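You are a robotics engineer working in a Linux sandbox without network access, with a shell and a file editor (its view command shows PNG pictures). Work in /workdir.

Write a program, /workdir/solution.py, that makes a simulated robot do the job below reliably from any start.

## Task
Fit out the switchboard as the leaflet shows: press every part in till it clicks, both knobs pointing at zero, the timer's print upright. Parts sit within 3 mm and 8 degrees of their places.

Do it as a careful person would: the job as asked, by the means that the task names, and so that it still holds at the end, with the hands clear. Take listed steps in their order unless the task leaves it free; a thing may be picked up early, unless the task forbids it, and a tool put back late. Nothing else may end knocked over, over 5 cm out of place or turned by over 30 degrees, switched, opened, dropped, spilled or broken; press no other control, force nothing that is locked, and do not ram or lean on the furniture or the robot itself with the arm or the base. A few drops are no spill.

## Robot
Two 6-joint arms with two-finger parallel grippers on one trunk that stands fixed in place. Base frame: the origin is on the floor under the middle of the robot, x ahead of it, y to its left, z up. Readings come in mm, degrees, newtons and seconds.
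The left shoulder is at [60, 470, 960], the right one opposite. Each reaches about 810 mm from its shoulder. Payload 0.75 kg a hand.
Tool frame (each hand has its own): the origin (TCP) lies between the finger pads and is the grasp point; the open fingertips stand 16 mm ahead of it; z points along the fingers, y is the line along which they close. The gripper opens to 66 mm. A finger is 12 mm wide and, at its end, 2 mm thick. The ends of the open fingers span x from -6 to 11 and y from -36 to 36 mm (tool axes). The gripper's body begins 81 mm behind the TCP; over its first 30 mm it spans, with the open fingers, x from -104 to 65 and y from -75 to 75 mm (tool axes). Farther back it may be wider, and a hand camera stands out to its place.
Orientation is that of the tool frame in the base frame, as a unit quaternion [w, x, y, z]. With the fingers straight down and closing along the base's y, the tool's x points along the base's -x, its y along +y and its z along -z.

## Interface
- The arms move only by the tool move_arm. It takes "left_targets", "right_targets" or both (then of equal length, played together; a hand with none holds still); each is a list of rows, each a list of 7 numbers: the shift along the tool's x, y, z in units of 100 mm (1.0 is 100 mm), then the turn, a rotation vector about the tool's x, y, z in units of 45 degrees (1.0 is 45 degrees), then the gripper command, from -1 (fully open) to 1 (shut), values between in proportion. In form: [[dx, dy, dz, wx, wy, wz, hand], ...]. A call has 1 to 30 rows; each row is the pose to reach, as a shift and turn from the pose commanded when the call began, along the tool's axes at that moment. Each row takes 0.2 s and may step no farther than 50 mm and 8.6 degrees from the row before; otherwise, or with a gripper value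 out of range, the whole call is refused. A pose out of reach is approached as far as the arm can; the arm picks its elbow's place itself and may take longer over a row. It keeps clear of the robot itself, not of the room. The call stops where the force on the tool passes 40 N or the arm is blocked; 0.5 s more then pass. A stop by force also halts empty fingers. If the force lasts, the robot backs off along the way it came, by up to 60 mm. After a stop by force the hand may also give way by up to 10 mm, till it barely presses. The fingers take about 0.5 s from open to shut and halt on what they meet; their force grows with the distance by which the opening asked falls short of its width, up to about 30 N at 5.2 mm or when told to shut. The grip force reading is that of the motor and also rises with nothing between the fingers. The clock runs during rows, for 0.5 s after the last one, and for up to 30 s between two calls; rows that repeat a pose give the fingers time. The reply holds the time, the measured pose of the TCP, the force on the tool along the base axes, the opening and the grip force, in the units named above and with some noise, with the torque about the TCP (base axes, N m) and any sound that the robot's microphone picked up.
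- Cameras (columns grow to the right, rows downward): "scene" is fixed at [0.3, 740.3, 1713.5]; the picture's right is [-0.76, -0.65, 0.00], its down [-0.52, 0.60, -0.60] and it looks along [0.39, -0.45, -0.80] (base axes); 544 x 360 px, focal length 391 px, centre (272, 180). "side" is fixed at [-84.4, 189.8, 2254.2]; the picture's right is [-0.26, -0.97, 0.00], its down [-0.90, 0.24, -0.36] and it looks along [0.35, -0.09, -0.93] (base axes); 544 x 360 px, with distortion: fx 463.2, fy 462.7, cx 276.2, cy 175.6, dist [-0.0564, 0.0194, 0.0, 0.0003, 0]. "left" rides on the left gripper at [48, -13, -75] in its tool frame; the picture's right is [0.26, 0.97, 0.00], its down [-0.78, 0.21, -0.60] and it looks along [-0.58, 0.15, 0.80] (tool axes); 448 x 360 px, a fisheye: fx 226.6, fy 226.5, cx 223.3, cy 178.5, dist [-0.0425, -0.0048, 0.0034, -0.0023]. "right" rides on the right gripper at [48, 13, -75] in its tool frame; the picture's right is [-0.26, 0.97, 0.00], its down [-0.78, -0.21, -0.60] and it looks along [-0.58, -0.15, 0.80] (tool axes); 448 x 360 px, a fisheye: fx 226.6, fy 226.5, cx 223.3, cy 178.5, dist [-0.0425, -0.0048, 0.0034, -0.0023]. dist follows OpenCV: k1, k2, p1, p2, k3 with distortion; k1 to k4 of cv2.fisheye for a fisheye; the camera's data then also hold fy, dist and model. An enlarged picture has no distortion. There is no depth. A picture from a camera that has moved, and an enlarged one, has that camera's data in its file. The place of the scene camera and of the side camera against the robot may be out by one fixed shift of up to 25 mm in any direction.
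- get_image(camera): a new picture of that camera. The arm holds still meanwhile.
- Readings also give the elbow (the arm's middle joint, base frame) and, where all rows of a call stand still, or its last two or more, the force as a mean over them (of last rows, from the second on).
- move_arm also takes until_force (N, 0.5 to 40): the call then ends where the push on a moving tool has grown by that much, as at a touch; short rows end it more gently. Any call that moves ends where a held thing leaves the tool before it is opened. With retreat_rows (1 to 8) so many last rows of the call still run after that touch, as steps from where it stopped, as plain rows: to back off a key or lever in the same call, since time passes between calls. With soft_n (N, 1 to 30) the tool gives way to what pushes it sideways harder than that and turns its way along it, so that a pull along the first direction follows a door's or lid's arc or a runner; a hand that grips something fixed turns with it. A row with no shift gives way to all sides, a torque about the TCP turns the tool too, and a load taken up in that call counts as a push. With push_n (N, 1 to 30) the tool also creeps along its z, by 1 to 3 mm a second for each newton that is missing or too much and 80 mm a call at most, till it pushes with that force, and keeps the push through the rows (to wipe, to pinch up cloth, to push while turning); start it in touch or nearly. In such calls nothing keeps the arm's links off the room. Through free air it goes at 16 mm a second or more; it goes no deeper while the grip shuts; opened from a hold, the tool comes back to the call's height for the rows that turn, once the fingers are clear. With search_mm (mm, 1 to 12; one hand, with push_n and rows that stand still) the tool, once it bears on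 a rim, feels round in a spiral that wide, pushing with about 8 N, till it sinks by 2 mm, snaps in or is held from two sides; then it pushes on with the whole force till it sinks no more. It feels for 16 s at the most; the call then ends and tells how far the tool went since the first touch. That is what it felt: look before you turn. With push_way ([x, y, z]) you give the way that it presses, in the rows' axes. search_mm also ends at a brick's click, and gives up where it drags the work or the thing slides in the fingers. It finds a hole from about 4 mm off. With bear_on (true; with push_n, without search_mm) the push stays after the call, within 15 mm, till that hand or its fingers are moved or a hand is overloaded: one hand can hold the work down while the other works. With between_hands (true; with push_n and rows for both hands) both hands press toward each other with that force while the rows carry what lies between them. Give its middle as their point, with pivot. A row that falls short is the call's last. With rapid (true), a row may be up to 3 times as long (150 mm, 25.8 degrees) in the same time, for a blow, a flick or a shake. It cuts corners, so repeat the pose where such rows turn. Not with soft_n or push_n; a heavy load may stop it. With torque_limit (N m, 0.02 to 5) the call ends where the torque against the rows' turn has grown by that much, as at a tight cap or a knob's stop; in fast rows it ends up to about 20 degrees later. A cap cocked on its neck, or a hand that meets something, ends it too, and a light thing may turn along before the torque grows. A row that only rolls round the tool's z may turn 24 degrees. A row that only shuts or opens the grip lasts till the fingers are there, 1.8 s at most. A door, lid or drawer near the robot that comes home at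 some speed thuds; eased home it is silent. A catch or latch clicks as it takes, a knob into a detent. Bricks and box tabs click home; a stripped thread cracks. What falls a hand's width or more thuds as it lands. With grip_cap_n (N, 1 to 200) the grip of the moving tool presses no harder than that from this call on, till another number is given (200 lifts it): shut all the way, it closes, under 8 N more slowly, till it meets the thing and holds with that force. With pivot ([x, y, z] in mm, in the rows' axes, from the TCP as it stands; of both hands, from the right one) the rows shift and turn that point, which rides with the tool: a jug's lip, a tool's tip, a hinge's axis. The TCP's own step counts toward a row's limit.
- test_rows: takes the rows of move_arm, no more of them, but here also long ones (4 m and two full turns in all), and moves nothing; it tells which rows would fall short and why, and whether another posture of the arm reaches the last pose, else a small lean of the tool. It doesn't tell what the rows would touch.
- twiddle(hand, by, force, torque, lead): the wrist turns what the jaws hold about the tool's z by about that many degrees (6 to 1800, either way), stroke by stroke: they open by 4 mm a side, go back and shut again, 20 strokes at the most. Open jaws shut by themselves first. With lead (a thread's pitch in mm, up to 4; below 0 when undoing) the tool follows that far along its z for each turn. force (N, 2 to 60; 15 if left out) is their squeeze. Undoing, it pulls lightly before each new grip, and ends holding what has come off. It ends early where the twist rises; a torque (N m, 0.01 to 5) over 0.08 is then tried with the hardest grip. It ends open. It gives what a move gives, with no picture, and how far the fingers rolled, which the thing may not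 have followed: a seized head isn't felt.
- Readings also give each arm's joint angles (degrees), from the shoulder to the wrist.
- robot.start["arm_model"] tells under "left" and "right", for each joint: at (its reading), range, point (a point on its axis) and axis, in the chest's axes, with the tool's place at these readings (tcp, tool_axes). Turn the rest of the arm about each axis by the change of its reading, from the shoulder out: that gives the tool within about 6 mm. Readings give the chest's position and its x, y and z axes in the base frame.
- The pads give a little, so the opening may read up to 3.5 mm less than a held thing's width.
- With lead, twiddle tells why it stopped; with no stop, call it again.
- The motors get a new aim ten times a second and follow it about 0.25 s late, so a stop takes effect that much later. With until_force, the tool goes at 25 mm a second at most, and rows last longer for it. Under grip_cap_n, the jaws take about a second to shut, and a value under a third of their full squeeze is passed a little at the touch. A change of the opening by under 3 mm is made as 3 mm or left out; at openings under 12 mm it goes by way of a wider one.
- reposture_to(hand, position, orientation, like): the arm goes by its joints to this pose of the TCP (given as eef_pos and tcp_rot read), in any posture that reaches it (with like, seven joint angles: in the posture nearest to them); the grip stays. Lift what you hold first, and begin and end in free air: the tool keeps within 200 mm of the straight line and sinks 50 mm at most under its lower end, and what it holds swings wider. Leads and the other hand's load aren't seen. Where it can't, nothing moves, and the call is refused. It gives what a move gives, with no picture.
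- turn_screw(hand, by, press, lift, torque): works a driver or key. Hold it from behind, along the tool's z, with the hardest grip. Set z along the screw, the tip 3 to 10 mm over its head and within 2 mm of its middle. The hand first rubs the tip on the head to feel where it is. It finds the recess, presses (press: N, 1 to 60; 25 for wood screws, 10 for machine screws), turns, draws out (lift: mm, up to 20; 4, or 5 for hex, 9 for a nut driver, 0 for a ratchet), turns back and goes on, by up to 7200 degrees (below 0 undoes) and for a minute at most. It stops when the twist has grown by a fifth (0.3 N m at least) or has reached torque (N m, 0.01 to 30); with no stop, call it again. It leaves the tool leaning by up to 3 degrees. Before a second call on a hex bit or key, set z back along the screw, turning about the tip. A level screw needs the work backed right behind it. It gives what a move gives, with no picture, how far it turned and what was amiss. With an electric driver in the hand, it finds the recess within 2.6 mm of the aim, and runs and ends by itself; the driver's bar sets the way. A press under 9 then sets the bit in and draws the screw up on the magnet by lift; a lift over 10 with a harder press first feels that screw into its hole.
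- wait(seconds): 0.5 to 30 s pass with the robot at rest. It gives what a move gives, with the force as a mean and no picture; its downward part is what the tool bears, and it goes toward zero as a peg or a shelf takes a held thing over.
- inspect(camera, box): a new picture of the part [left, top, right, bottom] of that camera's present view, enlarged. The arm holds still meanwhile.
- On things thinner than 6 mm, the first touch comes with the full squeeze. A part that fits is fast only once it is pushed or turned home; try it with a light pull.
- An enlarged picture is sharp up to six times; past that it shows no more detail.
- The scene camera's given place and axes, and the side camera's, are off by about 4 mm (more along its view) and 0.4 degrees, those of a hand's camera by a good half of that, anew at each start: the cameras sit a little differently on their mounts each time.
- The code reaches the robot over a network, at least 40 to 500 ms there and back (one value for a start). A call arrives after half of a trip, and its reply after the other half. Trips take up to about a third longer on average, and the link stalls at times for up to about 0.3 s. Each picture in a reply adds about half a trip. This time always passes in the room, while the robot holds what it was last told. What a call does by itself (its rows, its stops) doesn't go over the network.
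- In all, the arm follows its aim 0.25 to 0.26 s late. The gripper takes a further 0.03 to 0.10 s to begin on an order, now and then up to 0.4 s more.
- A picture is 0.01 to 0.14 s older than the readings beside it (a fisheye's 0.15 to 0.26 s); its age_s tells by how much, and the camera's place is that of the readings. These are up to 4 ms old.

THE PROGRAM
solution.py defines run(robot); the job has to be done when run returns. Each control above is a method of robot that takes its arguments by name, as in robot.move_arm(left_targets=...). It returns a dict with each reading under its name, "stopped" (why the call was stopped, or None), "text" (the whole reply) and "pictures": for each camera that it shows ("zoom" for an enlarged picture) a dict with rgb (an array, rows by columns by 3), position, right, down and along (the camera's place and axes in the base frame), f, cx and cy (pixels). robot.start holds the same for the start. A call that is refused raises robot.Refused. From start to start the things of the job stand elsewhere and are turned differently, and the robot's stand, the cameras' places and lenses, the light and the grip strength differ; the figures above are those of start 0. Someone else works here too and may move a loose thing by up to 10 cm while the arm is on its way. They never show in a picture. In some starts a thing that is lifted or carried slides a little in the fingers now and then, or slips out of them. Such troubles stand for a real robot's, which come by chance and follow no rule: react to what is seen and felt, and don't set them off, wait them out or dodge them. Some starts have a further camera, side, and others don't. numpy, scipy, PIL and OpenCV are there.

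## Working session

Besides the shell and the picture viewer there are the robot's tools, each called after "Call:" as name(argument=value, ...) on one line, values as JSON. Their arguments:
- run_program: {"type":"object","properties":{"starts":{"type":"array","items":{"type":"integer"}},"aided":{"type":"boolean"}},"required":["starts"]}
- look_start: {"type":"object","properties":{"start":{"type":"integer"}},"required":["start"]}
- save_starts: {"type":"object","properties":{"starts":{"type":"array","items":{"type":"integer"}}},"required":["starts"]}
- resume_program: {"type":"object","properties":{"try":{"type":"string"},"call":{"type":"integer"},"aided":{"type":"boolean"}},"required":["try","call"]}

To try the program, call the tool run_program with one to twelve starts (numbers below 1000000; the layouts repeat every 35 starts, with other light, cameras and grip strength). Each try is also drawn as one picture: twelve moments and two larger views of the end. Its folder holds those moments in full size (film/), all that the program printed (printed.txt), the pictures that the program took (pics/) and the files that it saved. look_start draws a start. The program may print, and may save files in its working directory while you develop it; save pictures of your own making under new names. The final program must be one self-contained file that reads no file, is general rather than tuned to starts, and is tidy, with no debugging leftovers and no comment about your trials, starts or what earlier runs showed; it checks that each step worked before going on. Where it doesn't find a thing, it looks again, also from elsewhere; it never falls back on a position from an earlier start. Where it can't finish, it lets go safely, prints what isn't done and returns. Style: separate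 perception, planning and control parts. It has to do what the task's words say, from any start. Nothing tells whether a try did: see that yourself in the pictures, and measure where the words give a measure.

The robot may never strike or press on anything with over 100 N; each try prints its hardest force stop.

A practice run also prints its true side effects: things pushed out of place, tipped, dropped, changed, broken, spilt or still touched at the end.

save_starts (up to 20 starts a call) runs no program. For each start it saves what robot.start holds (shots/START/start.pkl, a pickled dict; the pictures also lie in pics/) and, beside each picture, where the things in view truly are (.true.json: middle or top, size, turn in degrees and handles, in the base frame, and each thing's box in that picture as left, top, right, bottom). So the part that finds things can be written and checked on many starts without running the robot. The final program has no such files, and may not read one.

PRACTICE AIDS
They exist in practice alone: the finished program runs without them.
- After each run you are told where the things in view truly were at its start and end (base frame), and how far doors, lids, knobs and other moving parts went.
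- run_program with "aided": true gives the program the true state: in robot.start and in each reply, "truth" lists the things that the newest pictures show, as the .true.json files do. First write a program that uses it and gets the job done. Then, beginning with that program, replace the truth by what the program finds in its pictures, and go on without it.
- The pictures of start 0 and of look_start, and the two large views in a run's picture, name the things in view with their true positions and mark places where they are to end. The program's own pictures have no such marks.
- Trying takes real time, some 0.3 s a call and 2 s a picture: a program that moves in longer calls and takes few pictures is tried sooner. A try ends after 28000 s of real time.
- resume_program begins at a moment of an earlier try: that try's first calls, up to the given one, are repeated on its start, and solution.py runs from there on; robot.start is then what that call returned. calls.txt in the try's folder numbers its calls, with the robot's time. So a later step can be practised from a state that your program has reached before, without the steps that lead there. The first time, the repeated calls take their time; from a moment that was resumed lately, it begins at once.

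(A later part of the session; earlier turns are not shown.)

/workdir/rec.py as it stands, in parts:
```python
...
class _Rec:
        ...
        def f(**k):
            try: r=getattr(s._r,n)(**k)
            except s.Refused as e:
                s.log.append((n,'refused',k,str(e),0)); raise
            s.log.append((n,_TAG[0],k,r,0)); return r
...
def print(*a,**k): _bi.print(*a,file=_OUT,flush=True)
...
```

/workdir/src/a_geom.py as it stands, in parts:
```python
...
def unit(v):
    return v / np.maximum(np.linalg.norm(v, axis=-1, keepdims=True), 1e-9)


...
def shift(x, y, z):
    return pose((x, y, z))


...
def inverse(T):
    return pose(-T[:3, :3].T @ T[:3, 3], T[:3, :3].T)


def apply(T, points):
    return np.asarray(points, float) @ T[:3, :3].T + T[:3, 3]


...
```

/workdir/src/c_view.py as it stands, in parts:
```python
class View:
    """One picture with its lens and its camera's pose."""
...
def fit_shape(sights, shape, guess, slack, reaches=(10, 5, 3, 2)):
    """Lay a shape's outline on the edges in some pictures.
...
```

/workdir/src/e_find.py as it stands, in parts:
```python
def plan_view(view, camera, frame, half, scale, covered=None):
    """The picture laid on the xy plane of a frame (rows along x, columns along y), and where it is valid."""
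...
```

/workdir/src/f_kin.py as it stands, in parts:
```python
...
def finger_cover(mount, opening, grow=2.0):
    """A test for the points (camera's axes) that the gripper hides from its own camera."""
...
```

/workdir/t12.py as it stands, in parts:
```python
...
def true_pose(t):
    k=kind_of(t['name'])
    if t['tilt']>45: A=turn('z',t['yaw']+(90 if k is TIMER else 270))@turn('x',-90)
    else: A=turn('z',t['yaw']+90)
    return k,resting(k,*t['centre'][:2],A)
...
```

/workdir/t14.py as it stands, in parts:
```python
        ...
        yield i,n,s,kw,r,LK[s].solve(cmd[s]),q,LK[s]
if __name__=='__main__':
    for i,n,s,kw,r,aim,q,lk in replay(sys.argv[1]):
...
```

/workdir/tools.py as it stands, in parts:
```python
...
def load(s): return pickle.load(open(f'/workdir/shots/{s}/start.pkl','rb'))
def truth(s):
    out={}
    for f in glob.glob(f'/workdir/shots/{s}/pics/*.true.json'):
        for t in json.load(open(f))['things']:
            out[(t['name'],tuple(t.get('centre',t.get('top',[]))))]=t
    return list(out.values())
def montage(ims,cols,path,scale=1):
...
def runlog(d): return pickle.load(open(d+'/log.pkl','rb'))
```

View /workdir/v/a.png

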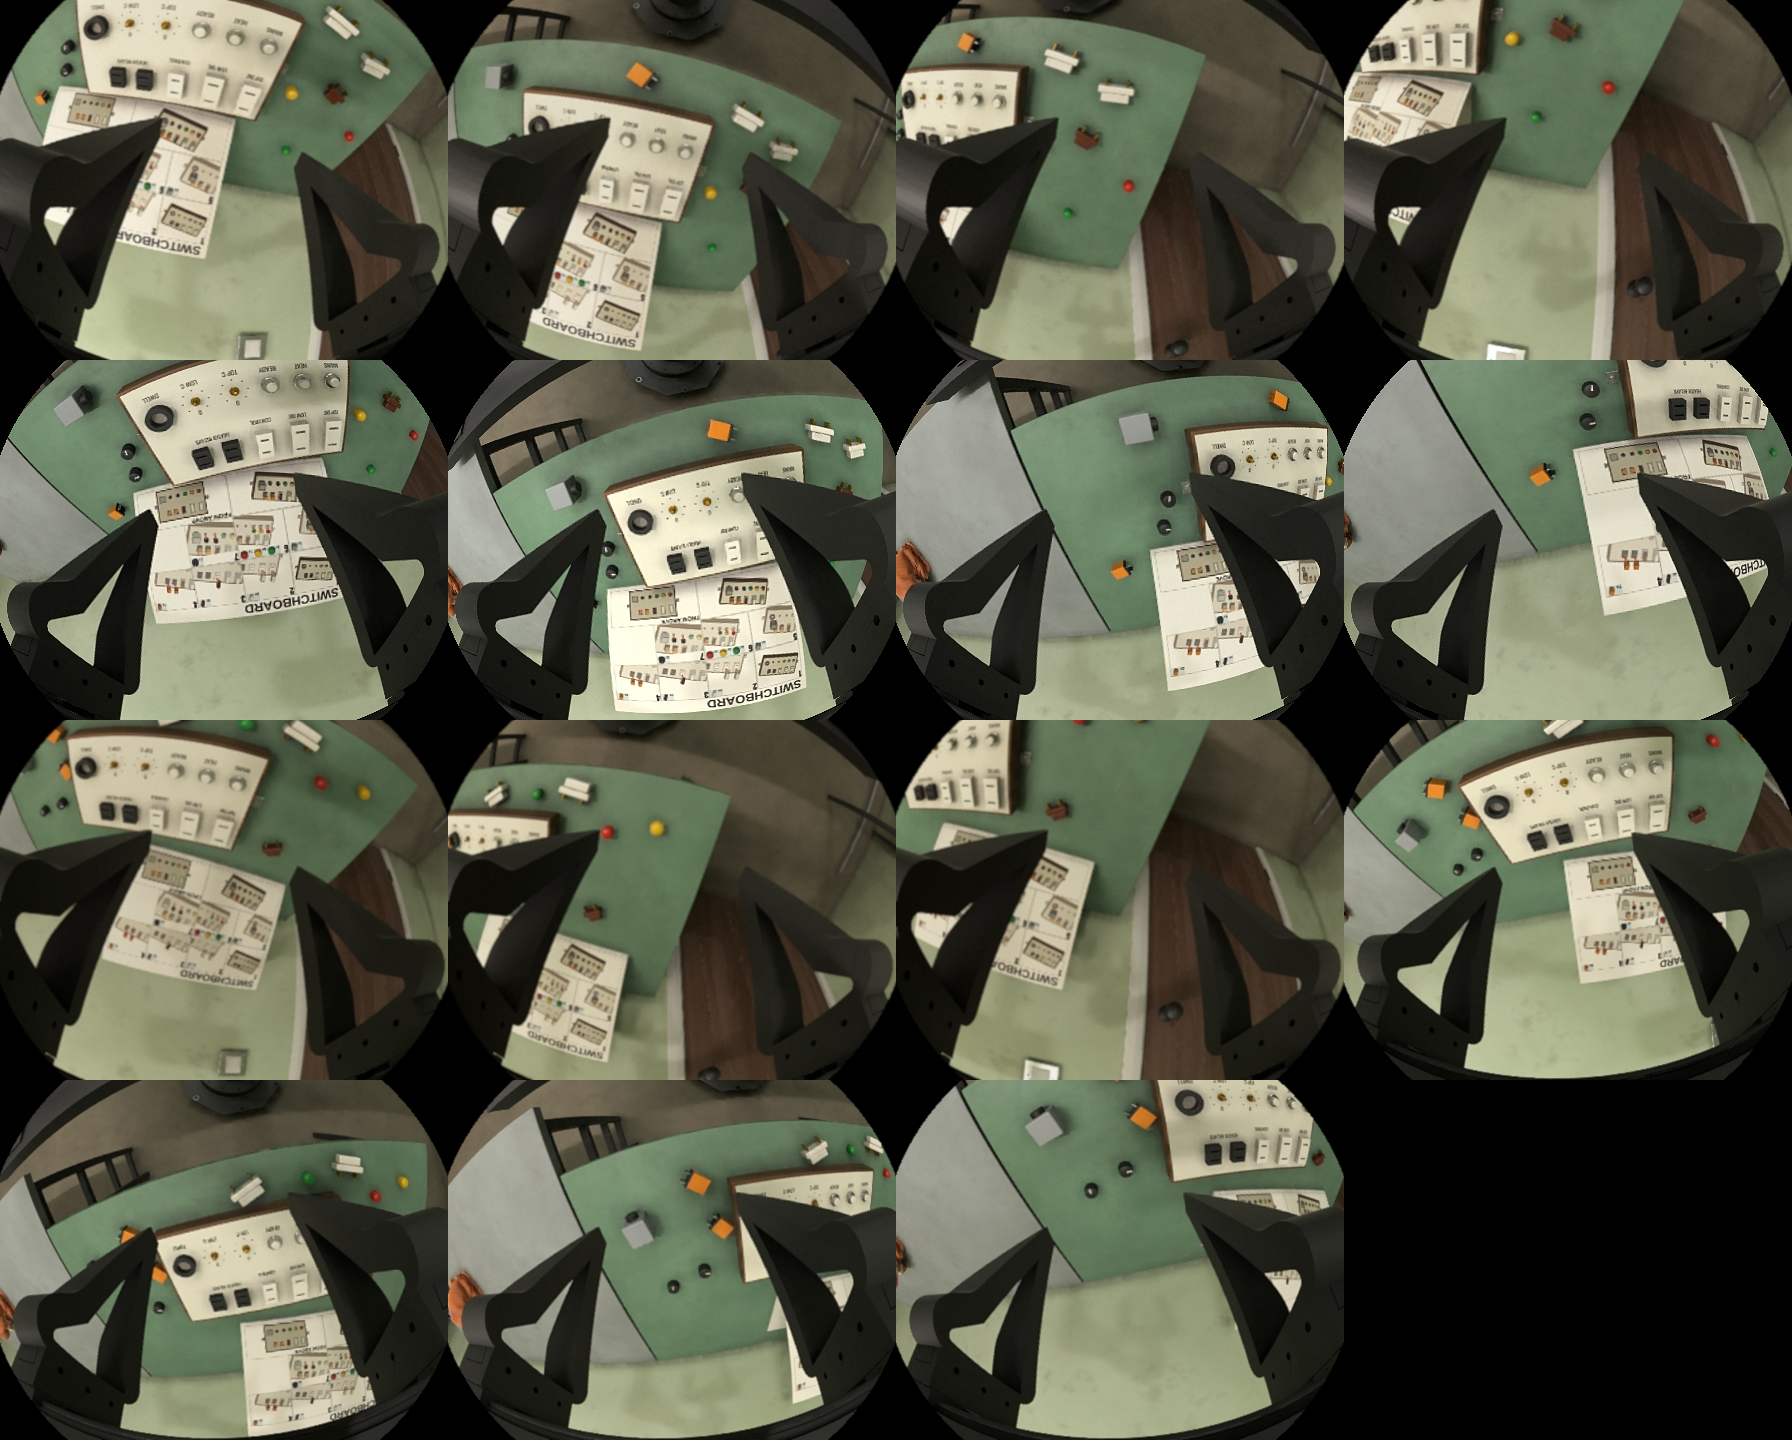

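Call:
run_program(starts=[2,7,10,12,13,15,16,23,26,28,31,32], aided=true)

```text
start 2: the program ran to its end; ended at 101 s after 65 calls; force stops 0; side effects: none; picture: runs/018_start2/film.png
truly, at the start (base frame, mm): porcelain fuse middle [305.0, 49.0, 752.0], turned -54.0 degrees; porcelain fuse middle [522.0, 408.0, 752.0], turned -51.0 degrees; small fuse middle [627.0, 224.0, 750.0], turned -170.0 degrees; relay middle [578.0, -331.0, 751.0], turned -21.0 degrees; relay middle [286.0, -85.0, 751.0], turned -9.0 degrees; timer middle [407.0, -251.0, 762.0], turned -55.0 degrees; red lamp lens middle [416.0, 399.0, 750.0], turned 66.0 degrees; yellow lamp lens middle [290.0, 173.0, 750.0], turned -109.0 degrees; green lamp lens middle [409.0, 309.0, 750.0], turned -47.0 degrees; heat knob middle [549.0, -186.0, 750.0], turned 0.0 degrees; heat knob middle [540.0, -244.0, 750.0], turned -146.0 degrees; switchboard leaflet middle [747.0, -36.0, 873.0], turned -94.0 degrees
truly, at the end (base frame, mm): porcelain fuse middle [305.0, 49.0, 752.0], turned -54.0 degrees; porcelain fuse middle [522.0, 408.0, 752.0], turned -51.0 degrees; small fuse middle [627.0, 224.0, 750.0], turned -170.0 degrees; relay middle [578.0, -331.0, 751.0], turned -21.0 degrees; relay middle [286.0, -85.0, 751.0], turned -9.0 degrees; timer middle [407.0, -251.0, 762.0], turned -55.0 degrees; red lamp lens middle [416.0, 399.0, 750.0], turned 66.0 degrees; yellow lamp lens middle [290.0, 173.0, 750.0], turned -109.0 degrees; green lamp lens middle [409.0, 309.0, 750.0], turned -47.0 degrees; heat knob middle [549.0, -186.0, 750.0], turned 0.0 degrees; heat knob middle [540.0, -244.0, 750.0], turned -146.0 degrees

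start 7: the program ran to its end; ended at 96 s after 61 calls; force stops 0; side effects: none; picture: runs/018_start7/film.png
truly, at the start (base frame, mm): porcelain fuse middle [292.0, -71.0, 752.0], turned -150.0 degrees; porcelain fuse middle [371.0, 133.0, 752.0], turned -176.0 degrees; small fuse middle [303.0, 67.0, 750.0], turned 155.0 degrees; relay middle [619.0, -494.0, 751.0], turned -4.0 degrees; relay middle [614.0, -270.0, 751.0], turned 168.0 degrees; timer middle [321.0, -469.0, 762.0], turned 70.0 degrees; red lamp lens middle [610.0, 129.0, 750.0], turned 51.0 degrees; yellow lamp lens middle [598.0, 12.0, 750.0], turned -91.0 degrees; green lamp lens middle [448.0, 185.0, 750.0], turned -170.0 degrees; heat knob middle [399.0, -385.0, 750.0], turned 165.0 degrees; heat knob middle [400.0, -515.0, 750.0], turned 63.0 degrees
truly, at the end (base frame, mm): porcelain fuse middle [292.0, -71.0, 752.0], turned -150.0 degrees; porcelain fuse middle [371.0, 133.0, 752.0], turned -176.0 degrees; small fuse middle [303.0, 67.0, 750.0], turned 155.0 degrees; relay middle [619.0, -494.0, 751.0], turned -4.0 degrees; relay middle [614.0, -270.0, 751.0], turned 168.0 degrees; timer middle [321.0, -469.0, 762.0], turned 70.0 degrees; red lamp lens middle [610.0, 129.0, 750.0], turned 51.0 degrees; yellow lamp lens middle [598.0, 12.0, 750.0], turned -91.0 degrees; green lamp lens middle [448.0, 185.0, 750.0], turned -170.0 degrees; heat knob middle [399.0, -385.0, 750.0], turned 165.0 degrees; heat knob middle [400.0, -515.0, 750.0], turned 63.0 degrees

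start 10: the program ran to its end; ended at 94 s after 63 calls; force stops 0; side effects: none; picture: runs/018_start10/film.png
truly, at the start (base frame, mm): porcelain fuse middle [397.0, 117.0, 752.0], turned 18.0 degrees; porcelain fuse middle [470.0, 244.0, 752.0], turned -103.0 degrees; small fuse middle [548.0, 88.0, 750.0], turned -5.0 degrees; relay middle [526.0, -354.0, 751.0], turned -5.0 degrees; relay middle [410.0, -490.0, 751.0], turned -12.0 degrees; timer middle [537.0, -440.0, 762.0], turned -119.0 degrees; red lamp lens middle [596.0, 281.0, 750.0], turned -166.0 degrees; yellow lamp lens middle [545.0, 193.0, 750.0], turned 36.0 degrees; green lamp lens middle [350.0, -81.0, 750.0], turned 159.0 degrees; heat knob middle [601.0, -356.0, 750.0], turned 127.0 degrees; heat knob middle [621.0, -479.0, 750.0], turned 86.0 degrees
truly, at the end (base frame, mm): porcelain fuse middle [397.0, 117.0, 752.0], turned 18.0 degrees; porcelain fuse middle [470.0, 244.0, 752.0], turned -103.0 degrees; small fuse middle [548.0, 88.0, 750.0], turned -5.0 degrees; relay middle [526.0, -354.0, 751.0], turned -5.0 degrees; relay middle [410.0, -490.0, 751.0], turned -12.0 degrees; timer middle [537.0, -440.0, 762.0], turned -119.0 degrees; red lamp lens middle [596.0, 281.0, 750.0], turned -166.0 degrees; yellow lamp lens middle [545.0, 193.0, 750.0], turned 36.0 degrees; green lamp lens middle [350.0, -81.0, 750.0], turned 159.0 degrees; heat knob middle [601.0, -356.0, 750.0], turned 127.0 degrees; heat knob middle [621.0, -479.0, 750.0], turned 86.0 degrees

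start 12: the program ran to its end; ended at 120 s after 64 calls; force stops 0; side effects: none; picture: runs/018_start12/film.png
truly, at the start (base frame, mm): porcelain fuse middle [438.0, 255.0, 752.0], turned -134.0 degrees; porcelain fuse middle [368.0, 385.0, 752.0], turned 180.0 degrees; small fuse middle [557.0, 134.0, 750.0], turned -3.0 degrees; relay middle [552.0, -244.0, 751.0], turned 110.0 degrees; relay middle [522.0, -379.0, 751.0], turned 89.0 degrees; timer middle [344.0, -368.0, 762.0], turned 59.0 degrees; red lamp lens middle [553.0, 402.0, 750.0], turned 93.0 degrees; yellow lamp lens middle [669.0, 321.0, 750.0], turned 5.0 degrees; green lamp lens middle [258.0, 156.0, 750.0], turned 79.0 degrees; heat knob middle [543.0, -169.0, 750.0], turned 138.0 degrees; heat knob middle [418.0, -342.0, 750.0], turned -94.0 degrees; switchboard leaflet middle [708.0, -9.0, 873.0], turned -94.0 degrees
truly, at the end (base frame, mm): porcelain fuse middle [438.0, 255.0, 752.0], turned -134.0 degrees; porcelain fuse middle [368.0, 385.0, 752.0], turned 180.0 degrees; small fuse middle [557.0, 134.0, 750.0], turned -3.0 degrees; relay middle [552.0, -244.0, 751.0], turned 110.0 degrees; relay middle [522.0, -379.0, 751.0], turned 89.0 degrees; timer middle [344.0, -368.0, 762.0], turned 59.0 degrees; red lamp lens middle [553.0, 402.0, 750.0], turned 93.0 degrees; yellow lamp lens middle [669.0, 321.0, 750.0], turned 5.0 degrees; green lamp lens middle [258.0, 156.0, 750.0], turned 79.0 degrees; heat knob middle [543.0, -169.0, 750.0], turned 138.0 degrees; heat knob middle [418.0, -342.0, 750.0], turned -94.0 degrees
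truly, parts that move: light switch rocker turns from -7 (shut) to 7 (open) degrees: 7 at the start, 7 to 7 on the way, 7 at the end

start 13: the program ran to its end; ended at 86 s after 61 calls; force stops 0; side effects: none; picture: runs/018_start13/film.png
truly, at the start (base frame, mm): porcelain fuse middle [560.0, 199.0, 752.0], turned 149.0 degrees; porcelain fuse middle [429.0, 117.0, 752.0], turned -158.0 degrees; small fuse middle [282.0, -108.0, 750.0], turned 180.0 degrees; relay middle [480.0, -491.0, 751.0], turned 149.0 degrees; relay middle [313.0, -426.0, 751.0], turned -7.0 degrees; timer middle [388.0, -393.0, 762.0], turned 23.0 degrees; red lamp lens middle [608.0, -84.0, 750.0], turned 84.0 degrees; yellow lamp lens middle [335.0, 172.0, 750.0], turned 146.0 degrees; green lamp lens middle [522.0, 108.0, 750.0], turned -81.0 degrees; heat knob middle [600.0, -252.0, 750.0], turned 153.0 degrees; heat knob middle [614.0, -352.0, 750.0], turned -46.0 degrees; switchboard leaflet middle [754.0, -194.0, 873.0], turned -90.0 degrees
truly, at the end (base frame, mm): porcelain fuse middle [560.0, 199.0, 752.0], turned 149.0 degrees; porcelain fuse middle [429.0, 117.0, 752.0], turned -158.0 degrees; small fuse middle [282.0, -108.0, 750.0], turned 180.0 degrees; relay middle [480.0, -491.0, 751.0], turned 149.0 degrees; relay middle [313.0, -426.0, 751.0], turned -7.0 degrees; timer middle [388.0, -393.0, 762.0], turned 23.0 degrees; red lamp lens middle [608.0, -84.0, 750.0], turned 84.0 degrees; yellow lamp lens middle [335.0, 172.0, 750.0], turned 146.0 degrees; green lamp lens middle [522.0, 108.0, 750.0], turned -81.0 degrees; heat knob middle [600.0, -252.0, 750.0], turned 153.0 degrees; heat knob middle [614.0, -352.0, 750.0],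 turned -46.0 degrees

start 15: the program ran to its end; ended at 95 s after 61 calls; force stops 0; side effects: none; picture: runs/018_start15/film.png
truly, at the start (base frame, mm): porcelain fuse middle [553.0, 146.0, 752.0], turned 102.0 degrees; porcelain fuse middle [645.0, 52.0, 752.0], turned -2.0 degrees; small fuse middle [440.0, 77.0, 750.0], turned -177.0 degrees; relay middle [351.0, -241.0, 751.0], turned -84.0 degrees; relay middle [506.0, -435.0, 751.0], turned 63.0 degrees; timer middle [420.0, -541.0, 762.0], turned 18.0 degrees; red lamp lens middle [594.0, 241.0, 750.0], turned -146.0 degrees; yellow lamp lens middle [330.0, -78.0, 750.0], turned -106.0 degrees; green lamp lens middle [343.0, 91.0, 750.0], turned -145.0 degrees; heat knob middle [607.0, -403.0, 750.0], turned -143.0 degrees; heat knob middle [676.0, -403.0, 750.0], turned -60.0 degrees
truly, at the end (base frame, mm): porcelain fuse middle [553.0, 146.0, 752.0], turned 102.0 degrees; porcelain fuse middle [645.0, 52.0, 752.0], turned -2.0 degrees; small fuse middle [440.0, 77.0, 750.0], turned -177.0 degrees; relay middle [351.0, -241.0, 751.0], turned -84.0 degrees; relay middle [506.0, -435.0, 751.0], turned 63.0 degrees; timer middle [420.0, -541.0, 762.0], turned 18.0 degrees; red lamp lens middle [594.0, 241.0, 750.0], turned -146.0 degrees; yellow lamp lens middle [330.0, -78.0, 750.0], turned -106.0 degrees; green lamp lens middle [343.0, 91.0, 750.0], turned -145.0 degrees; heat knob middle [607.0, -403.0, 750.0], turned -143.0 degrees; heat knob middle [676.0, -403.0, 750.0], turned -60.0 degrees

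start 16: the program ran to its end; ended at 99 s after 65 calls; force stops 0; side effects: none; picture: runs/018_start16/film.png
truly, at the start (base frame, mm): porcelain fuse middle [446.0, 284.0, 752.0], turned 35.0 degrees; porcelain fuse middle [302.0, 246.0, 752.0], turned 57.0 degrees; small fuse middle [553.0, 387.0, 750.0], turned 16.0 degrees; relay middle [487.0, -262.0, 751.0], turned 5.0 degrees; relay middle [484.0, -362.0, 751.0], turned -84.0 degrees; timer middle [543.0, -375.0, 762.0], turned 91.0 degrees; red lamp lens middle [464.0, 400.0, 750.0], turned -126.0 degrees; yellow lamp lens middle [334.0, 338.0, 750.0], turned 31.0 degrees; green lamp lens middle [548.0, 84.0, 750.0], turned -81.0 degrees; heat knob middle [619.0, -208.0, 750.0], turned 153.0 degrees; heat knob middle [598.0, -278.0, 750.0], turned 67.0 degrees; switchboard leaflet middle [708.0, 42.0, 873.0], turned -90.0 degrees
truly, at the end (base frame, mm): porcelain fuse middle [446.0, 284.0, 752.0], turned 35.0 degrees; porcelain fuse middle [302.0, 246.0, 752.0], turned 57.0 degrees; small fuse middle [553.0, 387.0, 750.0], turned 16.0 degrees; relay middle [487.0, -262.0, 751.0], turned 5.0 degrees; relay middle [484.0, -362.0, 751.0], turned -84.0 degrees; timer middle [543.0, -375.0, 762.0], turned 91.0 degrees; red lamp lens middle [464.0, 400.0, 750.0], turned -126.0 degrees; yellow lamp lens middle [334.0, 338.0, 750.0], turned 31.0 degrees; green lamp lens middle [548.0, 84.0, 750.0], turned -81.0 degrees; heat knob middle [619.0, -208.0, 750.0], turned 153.0 degrees; heat knob middle [598.0, -278.0, 750.0], turned 67.0 degrees

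start 23: the program ran to its end; ended at 82 s after 63 calls; force stops 0; side effects: none; picture: runs/018_start23/film.png
truly, at the start (base frame, mm): porcelain fuse middle [342.0, 241.0, 752.0], turned -144.0 degrees; porcelain fuse middle [600.0, 387.0, 752.0], turned -34.0 degrees; small fuse middle [456.0, 367.0, 750.0], turned 179.0 degrees; relay middle [608.0, -233.0, 751.0], turned 146.0 degrees; relay middle [356.0, -86.0, 751.0], turned 10.0 degrees; timer middle [453.0, -163.0, 762.0], turned 77.0 degrees; red lamp lens middle [402.0, 319.0, 750.0], turned 36.0 degrees; yellow lamp lens middle [627.0, 522.0, 750.0], turned 78.0 degrees; green lamp lens middle [658.0, 260.0, 750.0], turned 171.0 degrees; heat knob middle [630.0, -165.0, 750.0], turned -127.0 degrees; heat knob middle [600.0, -324.0, 750.0], turned -64.0 degrees
truly, at the end (base frame, mm): porcelain fuse middle [342.0, 241.0, 752.0], turned -144.0 degrees; porcelain fuse middle [600.0, 387.0, 752.0], turned -34.0 degrees; small fuse middle [456.0, 367.0, 750.0], turned 179.0 degrees; relay middle [608.0, -233.0, 751.0], turned 146.0 degrees; relay middle [356.0, -86.0, 751.0], turned 10.0 degrees; timer middle [453.0, -163.0, 762.0], turned 77.0 degrees; red lamp lens middle [402.0, 319.0, 750.0], turned 36.0 degrees; yellow lamp lens middle [627.0, 522.0, 750.0], turned 78.0 degrees; green lamp lens middle [658.0, 260.0, 750.0], turned 171.0 degrees; heat knob middle [630.0, -165.0, 750.0], turned -127.0 degrees; heat knob middle [600.0, -324.0, 750.0], turned -64.0 degrees

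start 26: the program ran to its end; ended at 88 s after 65 calls; force stops 0; side effects: none; picture: runs/018_start26/film.png
truly, at the start (base frame, mm): porcelain fuse middle [433.0, 325.0, 752.0], turned 57.0 degrees; porcelain fuse middle [312.0, 198.0, 752.0], turned -130.0 degrees; small fuse middle [588.0, 337.0, 750.0], turned 170.0 degrees; relay middle [627.0, -41.0, 751.0], turned -99.0 degrees; relay middle [436.0, -349.0, 751.0], turned 131.0 degrees; timer middle [359.0, -260.0, 762.0], turned -93.0 degrees; red lamp lens middle [380.0, 257.0, 750.0], turned -115.0 degrees; yellow lamp lens middle [607.0, 203.0, 750.0], turned -125.0 degrees; green lamp lens middle [393.0, 391.0, 750.0], turned 107.0 degrees; heat knob middle [418.0, -178.0, 750.0], turned 148.0 degrees; heat knob middle [480.0, -253.0, 750.0], turned -138.0 degrees
truly, at the end (base frame, mm): porcelain fuse middle [433.0, 325.0, 752.0], turned 57.0 degrees; porcelain fuse middle [312.0, 198.0, 752.0], turned -130.0 degrees; small fuse middle [588.0, 337.0, 750.0], turned 170.0 degrees; relay middle [627.0, -41.0, 751.0], turned -99.0 degrees; relay middle [436.0, -349.0, 751.0], turned 131.0 degrees; timer middle [359.0, -260.0, 762.0], turned -93.0 degrees; red lamp lens middle [380.0, 257.0, 750.0], turned -115.0 degrees; yellow lamp lens middle [607.0, 203.0, 750.0], turned -125.0 degrees; green lamp lens middle [393.0, 391.0, 750.0], turned 107.0 degrees; heat knob middle [418.0, -178.0, 750.0], turned 148.0 degrees; heat knob middle [480.0, -253.0, 750.0], turned -138.0 degrees

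start 28: the program ran to its end; ended at 120 s after 61 calls; force stops 0; side effects: none; picture: runs/018_start28/film.png
truly, at the start (base frame, mm): porcelain fuse middle [377.0, 416.0, 752.0], turned -136.0 degrees; porcelain fuse middle [559.0, 490.0, 752.0], turned -93.0 degrees; small fuse middle [468.0, 365.0, 750.0], turned 4.0 degrees; relay middle [448.0, -133.0, 751.0], turned -74.0 degrees; relay middle [585.0, -165.0, 751.0], turned 96.0 degrees; timer middle [326.0, -123.0, 762.0], turned -151.0 degrees; red lamp lens middle [601.0, 218.0, 750.0], turned 128.0 degrees; yellow lamp lens middle [534.0, 410.0, 750.0], turned -150.0 degrees; green lamp lens middle [593.0, 340.0, 750.0], turned 2.0 degrees; heat knob middle [518.0, -101.0, 750.0], turned 122.0 degrees; heat knob middle [499.0, -232.0, 750.0], turned 10.0 degrees; switchboard leaflet middle [747.0, 32.0, 873.0], turned -90.0 degrees
truly, at the end (base frame, mm): porcelain fuse middle [377.0, 416.0, 752.0], turned -136.0 degrees; porcelain fuse middle [559.0, 490.0, 752.0], turned -93.0 degrees; small fuse middle [468.0, 365.0, 750.0], turned 4.0 degrees; relay middle [448.0, -133.0, 751.0], turned -74.0 degrees; relay middle [585.0, -165.0, 751.0], turned 96.0 degrees; timer middle [326.0, -123.0, 762.0], turned -151.0 degrees; red lamp lens middle [601.0, 218.0, 750.0], turned 128.0 degrees; yellow lamp lens middle [534.0, 410.0, 750.0], turned -150.0 degrees; green lamp lens middle [593.0, 340.0, 750.0], turned 2.0 degrees; heat knob middle [518.0, -101.0, 750.0], turned 122.0 degrees; heat knob middle [499.0, -232.0, 750.0], turned 10.0 degrees

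start 31: the program ran to its end; ended at 85 s after 65 calls; force stops 0; side effects: none; picture: runs/018_start31/film.png
truly, at the start (base frame, mm): porcelain fuse middle [412.0, 239.0, 752.0], turned 103.0 degrees; porcelain fuse middle [572.0, 249.0, 752.0], turned 102.0 degrees; small fuse middle [370.0, 317.0, 750.0], turned 57.0 degrees; relay middle [288.0, -78.0, 751.0], turned 165.0 degrees; relay middle [527.0, -320.0, 751.0], turned 88.0 degrees; timer middle [362.0, -298.0, 762.0], turned -35.0 degrees; red lamp lens middle [475.0, 233.0, 750.0], turned -157.0 degrees; yellow lamp lens middle [293.0, 288.0, 750.0], turned -117.0 degrees; green lamp lens middle [475.0, 166.0, 750.0], turned 78.0 degrees; heat knob middle [599.0, -203.0, 750.0], turned -156.0 degrees; heat knob middle [707.0, -318.0, 750.0], turned -133.0 degrees; switchboard leaflet middle [737.0, -39.0, 873.0], turned -92.0 degrees
truly, at the end (base frame, mm): porcelain fuse middle [412.0, 239.0, 752.0], turned 103.0 degrees; porcelain fuse middle [572.0, 249.0, 752.0], turned 102.0 degrees; small fuse middle [370.0, 317.0, 750.0], turned 57.0 degrees; relay middle [288.0, -78.0, 751.0], turned 165.0 degrees; relay middle [527.0, -320.0, 751.0], turned 88.0 degrees; timer middle [362.0, -298.0, 762.0], turned -35.0 degrees; red lamp lens middle [475.0, 233.0, 750.0], turned -157.0 degrees; yellow lamp lens middle [293.0, 288.0, 750.0], turned -117.0 degrees; green lamp lens middle [475.0, 166.0, 750.0], turned 78.0 degrees; heat knob middle [599.0, -203.0, 750.0], turned -156.0 degrees; heat knob middle [707.0, -318.0, 750.0], turned -133.0 degrees

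start 32: the program ran to its end; ended at 91 s after 63 calls; force stops 0; side effects: none; picture: runs/018_start32/film.png
truly, at the start (base frame, mm): porcelain fuse middle [296.0, 441.0, 752.0], turned -149.0 degrees; porcelain fuse middle [498.0, 434.0, 752.0], turned -52.0 degrees; small fuse middle [347.0, 361.0, 750.0], turned 50.0 degrees; relay middle [537.0, 15.0, 751.0], turned -110.0 degrees; relay middle [385.0, -182.0, 751.0], turned -12.0 degrees; timer middle [382.0, -285.0, 762.0], turned 23.0 degrees; red lamp lens middle [586.0, 229.0, 750.0], turned -141.0 degrees; yellow lamp lens middle [372.0, 435.0, 750.0], turned -13.0 degrees; green lamp lens middle [536.0, 311.0, 750.0], turned -66.0 degrees; heat knob middle [461.0, -193.0, 750.0], turned 129.0 degrees; heat knob middle [504.0, -307.0, 750.0], turned -84.0 degrees; switchboard leaflet middle [719.0, 114.0, 873.0], turned -91.0 degrees
truly, at the end (base frame, mm): porcelain fuse middle [296.0, 441.0, 752.0], turned -149.0 degrees; porcelain fuse middle [498.0, 434.0, 752.0], turned -52.0 degrees; small fuse middle [347.0, 361.0, 750.0], turned 50.0 degrees; relay middle [537.0, 15.0, 751.0], turned -110.0 degrees; relay middle [385.0, -182.0, 751.0], turned -12.0 degrees; timer middle [382.0, -285.0, 762.0], turned 23.0 degrees; red lamp lens middle [586.0, 229.0, 750.0], turned -141.0 degrees; yellow lamp lens middle [372.0, 435.0, 750.0], turned -13.0 degrees; green lamp lens middle [536.0, 311.0, 750.0], turned -66.0 degrees; heat knob middle [461.0, -193.0, 750.0], turned 129.0 degrees; heat knob middle [504.0, -307.0, 750.0], turned -84.0 degrees
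truly, parts that move: light switch rocker turns from -7 (shut) to 7 (open) degrees: 7 at the start, 7 to 7 on the way, 7 at the end
```

```bash
cd /workdir && cat > t20.py <<'E'
from dev import *
def survey_sets():
    out={}
    for d in sorted(glob.glob('runs/01[78]_start*')): out[int(d.split('start')[1])]=pickle.load(open(d+'/D.pkl','rb'))
    return out
exec(open('src/f_kin.py').read())
def sight(d): return View(d['pic']),d['cam'],finger_cover(d['mount'],d['opening'])
if __name__=='__main__':
  ims=[]
  for s,D in survey_sets().items():
    B=D[-1]['B']; acc=None
    for d in D:
        if d['tag'] in('first',) or d['tag'].startswith('zoom'): continue
        v,cam,cov=sight(d); F=shift(B[0,3]+100,B[1,3],740)
        c,ok=plan_view(v,cam,F,(360,600),3,cov)
        x,y=np.meshgrid(np.arange(-360,361,3)+F[0,3],np.arange(-600,601,3)+F[1,3],indexing='ij')
        w=ok/np.hypot(np.hypot(x-cam[0,3],y-cam[1,3]),200)
        if acc is None: acc=c*0; W=w*0
        acc[w>W]=c[w>W]; W=np.maximum(W,w)
    im=np.ascontiguousarray((255*acc**.8).astype(np.uint8)[::-1,::-1]); cv2.putText(im,'%d %d %d'%(s,*B[:2,3]),(5,20),0,.6,(255,0,0),2); ims.append(im)
    for x in(-200,300): cv2.line(im,(0,(460-x)//3),(400,(460-x)//3),(255,255,0),1)
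    for y in(-450,450): cv2.line(im,((600-y)//3,0),((600-y)//3,300),(255,255,0),1)
  montage(ims,4,'v/a.png')
E
OMP_NUM_THREADS=1 python3 t20.py; grep -h -E "board|route|STOP" runs/018*/out.txt | cut -c1-60 | awk '{printf "%s %.2f; ", $1, $3}'; cat runs/018*/out.txt | grep '^   ' | sed 's/.*\] \(0\.[0-9]*\) .*/\1/' | sort | head -8
```

```text
left 0.51; right 0.60; left 0.71; right 0.68; left 0.65; right 0.64; left 0.41; right 0.56; left 0.72; right 0.74; left 0.64; right 0.62; left 0.65; right 0.65; left 0.69; right 0.70; left 0.71; right 0.38; left 0.66; right 0.56; left 0.72; right 0.75; left 0.51; right 0.68;     0.      0.      0.      0.  ]
    0.      0.      0.      0.  ]
    0.      0.      0.      0.  ]
    0.      0.      0.      0.  ]
    3.      0.02   -0.15   -0.09]
    3.21    0.16   -0.06   -0.  ]
   -1.28   -0.09   -0.02   -0.  ]
   -1.32    0.15   -0.22   -0.15]
```

View /workdir/v/a.png

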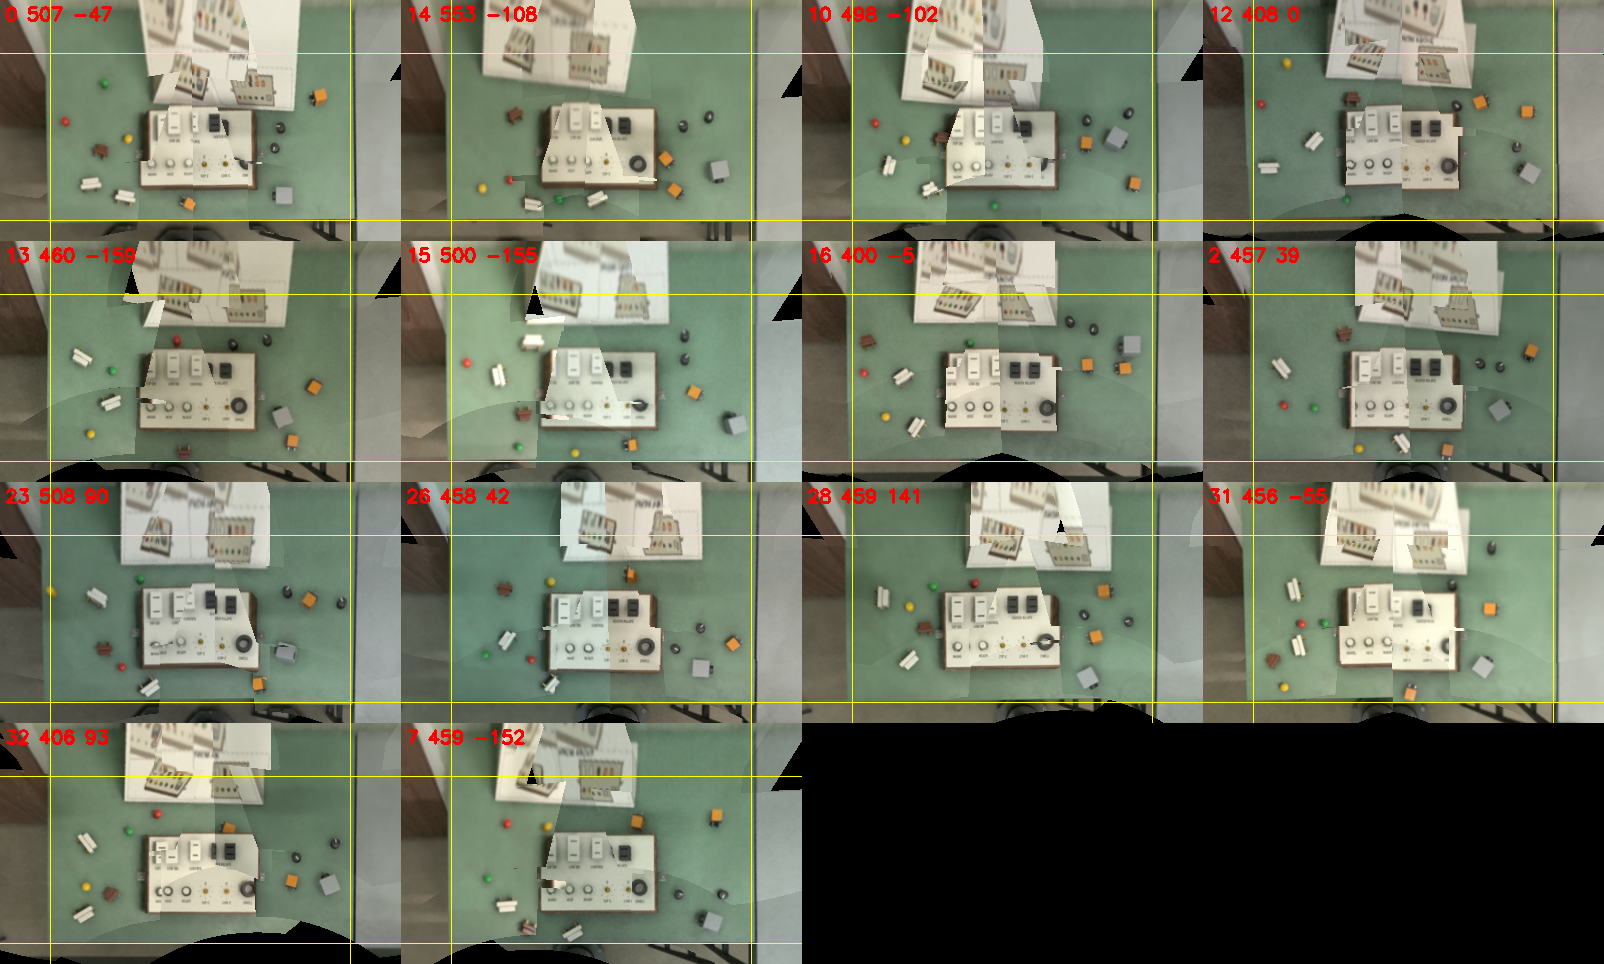

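```bash
cd /workdir && python3 -c "
from t20 import *
S=survey_sets(); rows=[]
for name in ('porcelain','small','relay','timer','green','knob'):
    ims=[d['pic']['rgb'] for D in S.values() for d in D if name in d['tag']]
    ims=[cv2.resize(i[70:378,70:378],(150,150),interpolation=cv2.INTER_AREA) for i in ims]
    rows+= (ims+[ims[0]*0]*12)[:12]
montage(rows,12,'v/a.png')
"; ls v | head -80
```

```text
a.png
all_scene.png
b.png
c.png
s0.png
```

View /workdir/v/a.png

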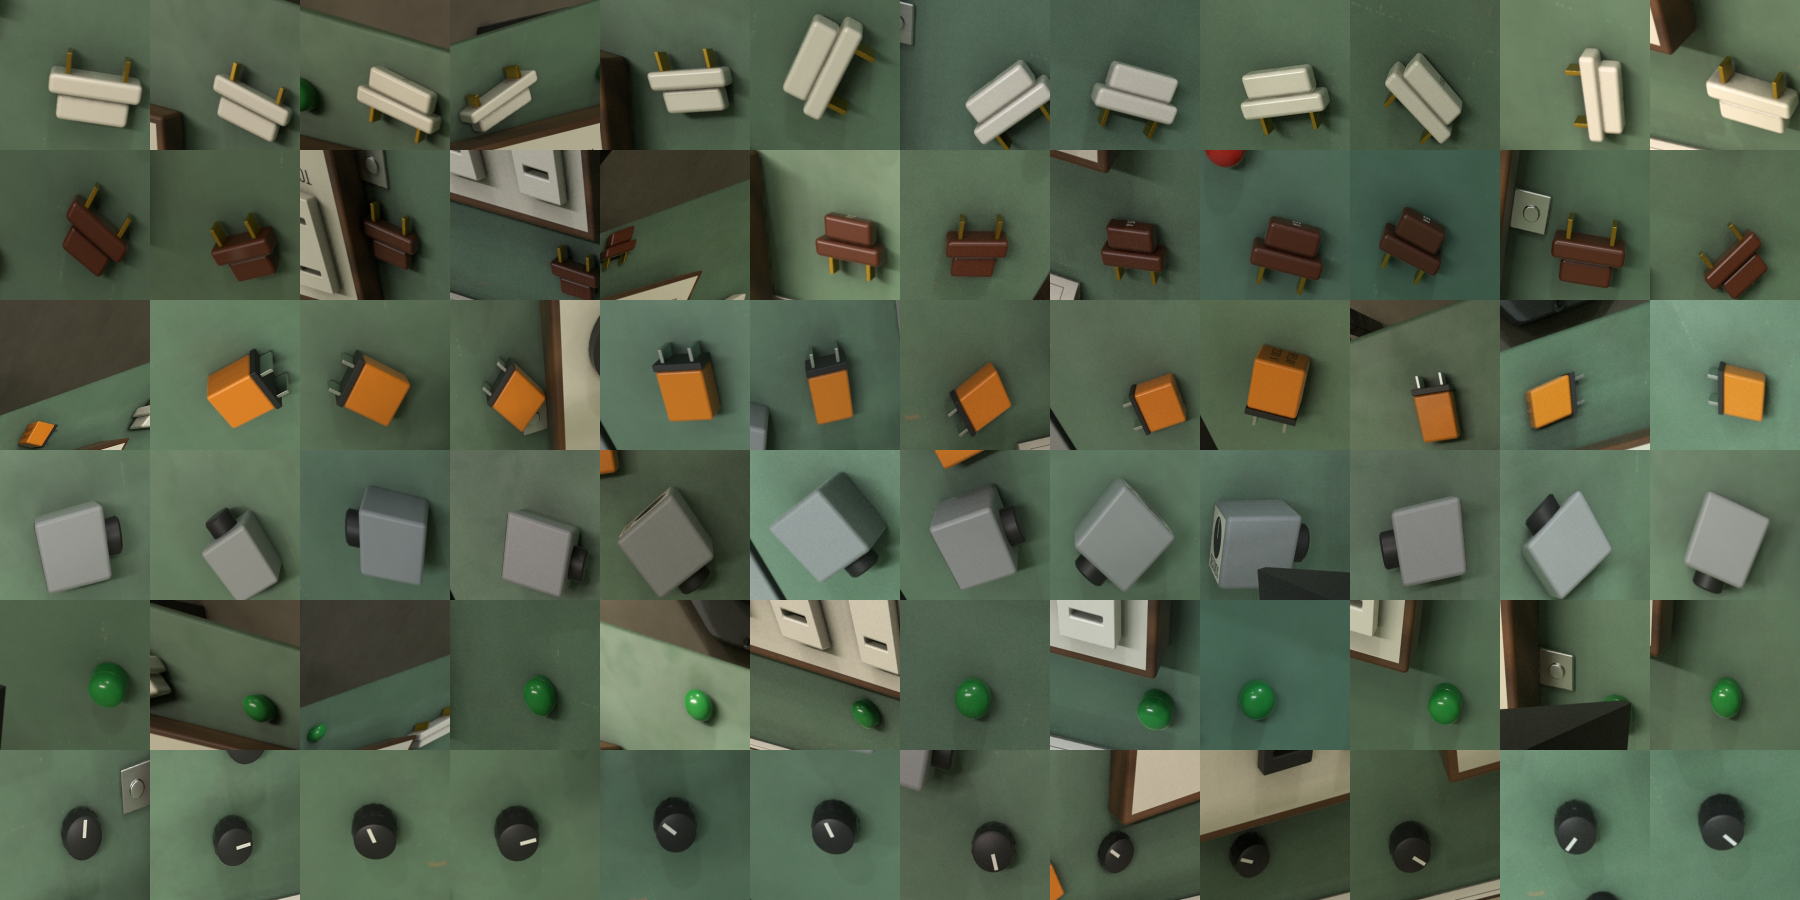

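```bash
cd /workdir && cat > t21.py <<'E'
from t20 import *
from t12 import true_pose,kind_of
S=survey_sets(); ims=[]
for s,D in S.items():
    for d in D:
        if 'timer' not in d['tag']: continue
        t=[x for x in truth(s) if x['name']=='timer'][0]; k,T=true_pose(t); sg=sight(d)
        T,su,_=max((fit_shape([sg],k.shape,shift(a,b,0)@T,(8,8,8,1,5,1),(36,24,14,8,5,3)) for a in(-8,0,8) for b in(-8,0,8)),key=lambda f:f[1])
        n=unit(apply(inverse(T),sg[1][:3,3])-[0,0,45])[2]
        if n>.2:
            c,ok=plan_view(sg[0],sg[1],T@shift(0,0,45),(25,25),.125); ims.append((255*c[::-1,::-1]**.7).astype(np.uint8)); print(s,su,n)
montage(ims,4,'v/a.png')
E
OMP_NUM_THREADS=1 python3 t21.py; grep -l timer runs/*/out.txt runs/*/printed.txt 2>/dev/null | head -20; ls runs/011_start8 runs/010_start8
```

```text
runs/004_start4/printed.txt
runs/012_start27/printed.txt
runs/010_start8:
D.pkl
calls.txt
film
film.png
pics
printed.txt
solution.py

runs/011_start8:
D.pkl
calls.txt
film
film.png
log.pkl
pics
printed.txt
solution.pyTraceback (most recent call last):
  File "/workdir/t21.py", line 12, in <module>
    montage(ims,4,'v/a.png')
    ~~~~~~~^^^^^^^^^^^^^^^^^
  File "/workdir/tools.py", line 11, in montage
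    h=max(i.shape[0] for i in ims); w=max(i.shape[1] for i in ims)
ValueError: max() iterable argument is empty
```

View /workdir/v/a.png

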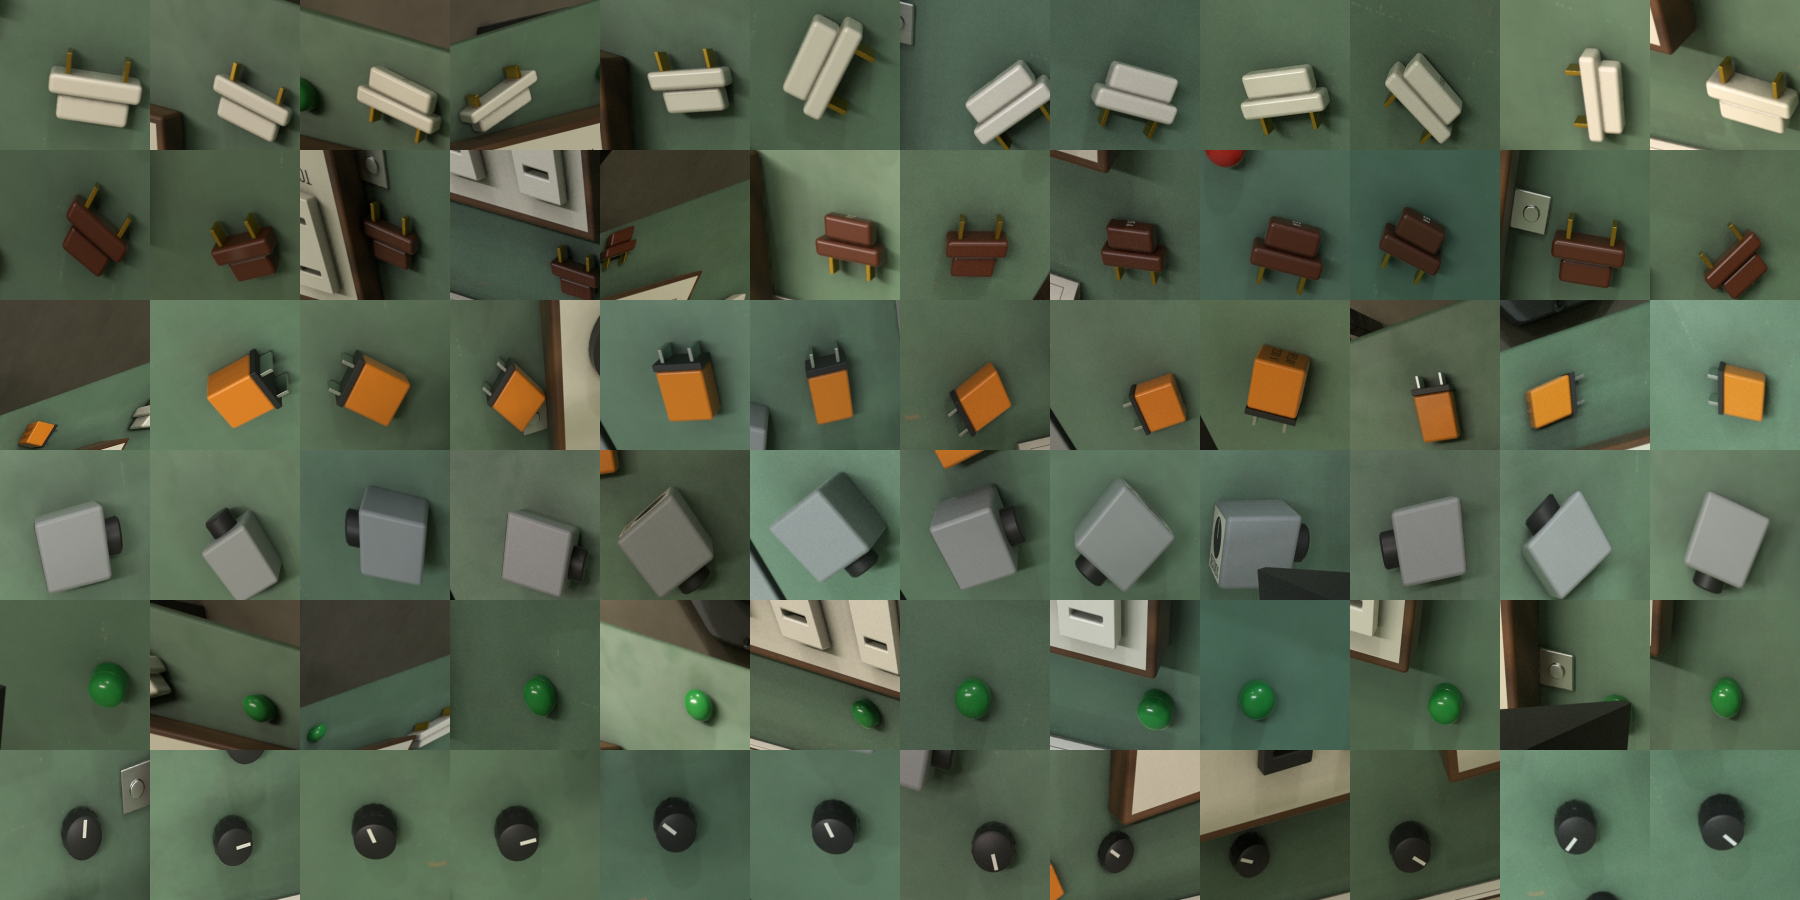

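```bash
cd /workdir && grep -n -A6 timer runs/012_start27/printed.txt | cut -c1-150 | head -20; ls runs/012_start27 | head -50; python3 -c "
from dev import *
st,log=runlog('runs/012_start27')
ims=[cv2.resize(r['pictures']['zoom']['rgb'],(180,180),interpolation=cv2.INTER_AREA) for n,_,k,r,_ in log if n=='inspect']
for i,m in enumerate(ims): cv2.putText(m,str(i),(2,14),0,.5,(255,0,0),1)
montage(ims,10,'v/a.png')
"
```

```text
76:===== timer right 2.4 tool z [ 0.    0.81 -0.59] x [-0.   -0.59 -0.81]
77-see 0.7 [ 4.18 -1.12 -4.84  0.12 -0.2   0.24] z 1.11871542321569
78-at pick [-2.03 -1.34 -0.63]
79-shut op 44.0 gf 32.8 F [-4.6 -3.   5.7] ['stops so far: 1, the hardest at 40 N']
80-lifted op 44.0 gf 33.3 F [ 6.4  3.9 -5.8] ['stops so far: 1, the hardest at 40 N']
81-held 0.75 [0.85 0.02 0.24 1.11 0.02 0.11] tool [ 1.13 -0.24  2.72  0.07  1.43  0.43] [0.17 0.2  0.18 0.62 0.36 0.71]
82-held2 0.8 [-0.11 -0.12 -0.06 -0.36  0.18  0.37]
D.pkl
calls.txt
d001_see.png
d002_at.png
d003_held.png
d004_hover.png
d005_hoverf.png
d006_in.png
d007_end.png
d008_see.png
d009_at.png
d010_held.png
d011_hover.png
d012_hoverf.png
d013_in.png
d014_end.png
d015_see.png
d016_at.png
d017_held.png
d018_hover.png
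d019_hoverf.png
d020_in.png
d021_end.png
d022_see.png
d023_at.png
d024_held.png
d025_hover.png
d026_hoverf.png
d027_in.png
d028_end.png
d029_see.png
d030_at.png
d031_held.png
d032_hover.png
d033_hoverf.png
d034_in.png
d035_end.png
d036_see.png
d037_at.png
d038_held.png
d039_hover.png
d040_hoverf.png
d041_in.png
d042_end.png
d043_see.png
d044_at.png
d045_held.png
d046_hover.png
d047_hoverf.png
d048_in.png
```

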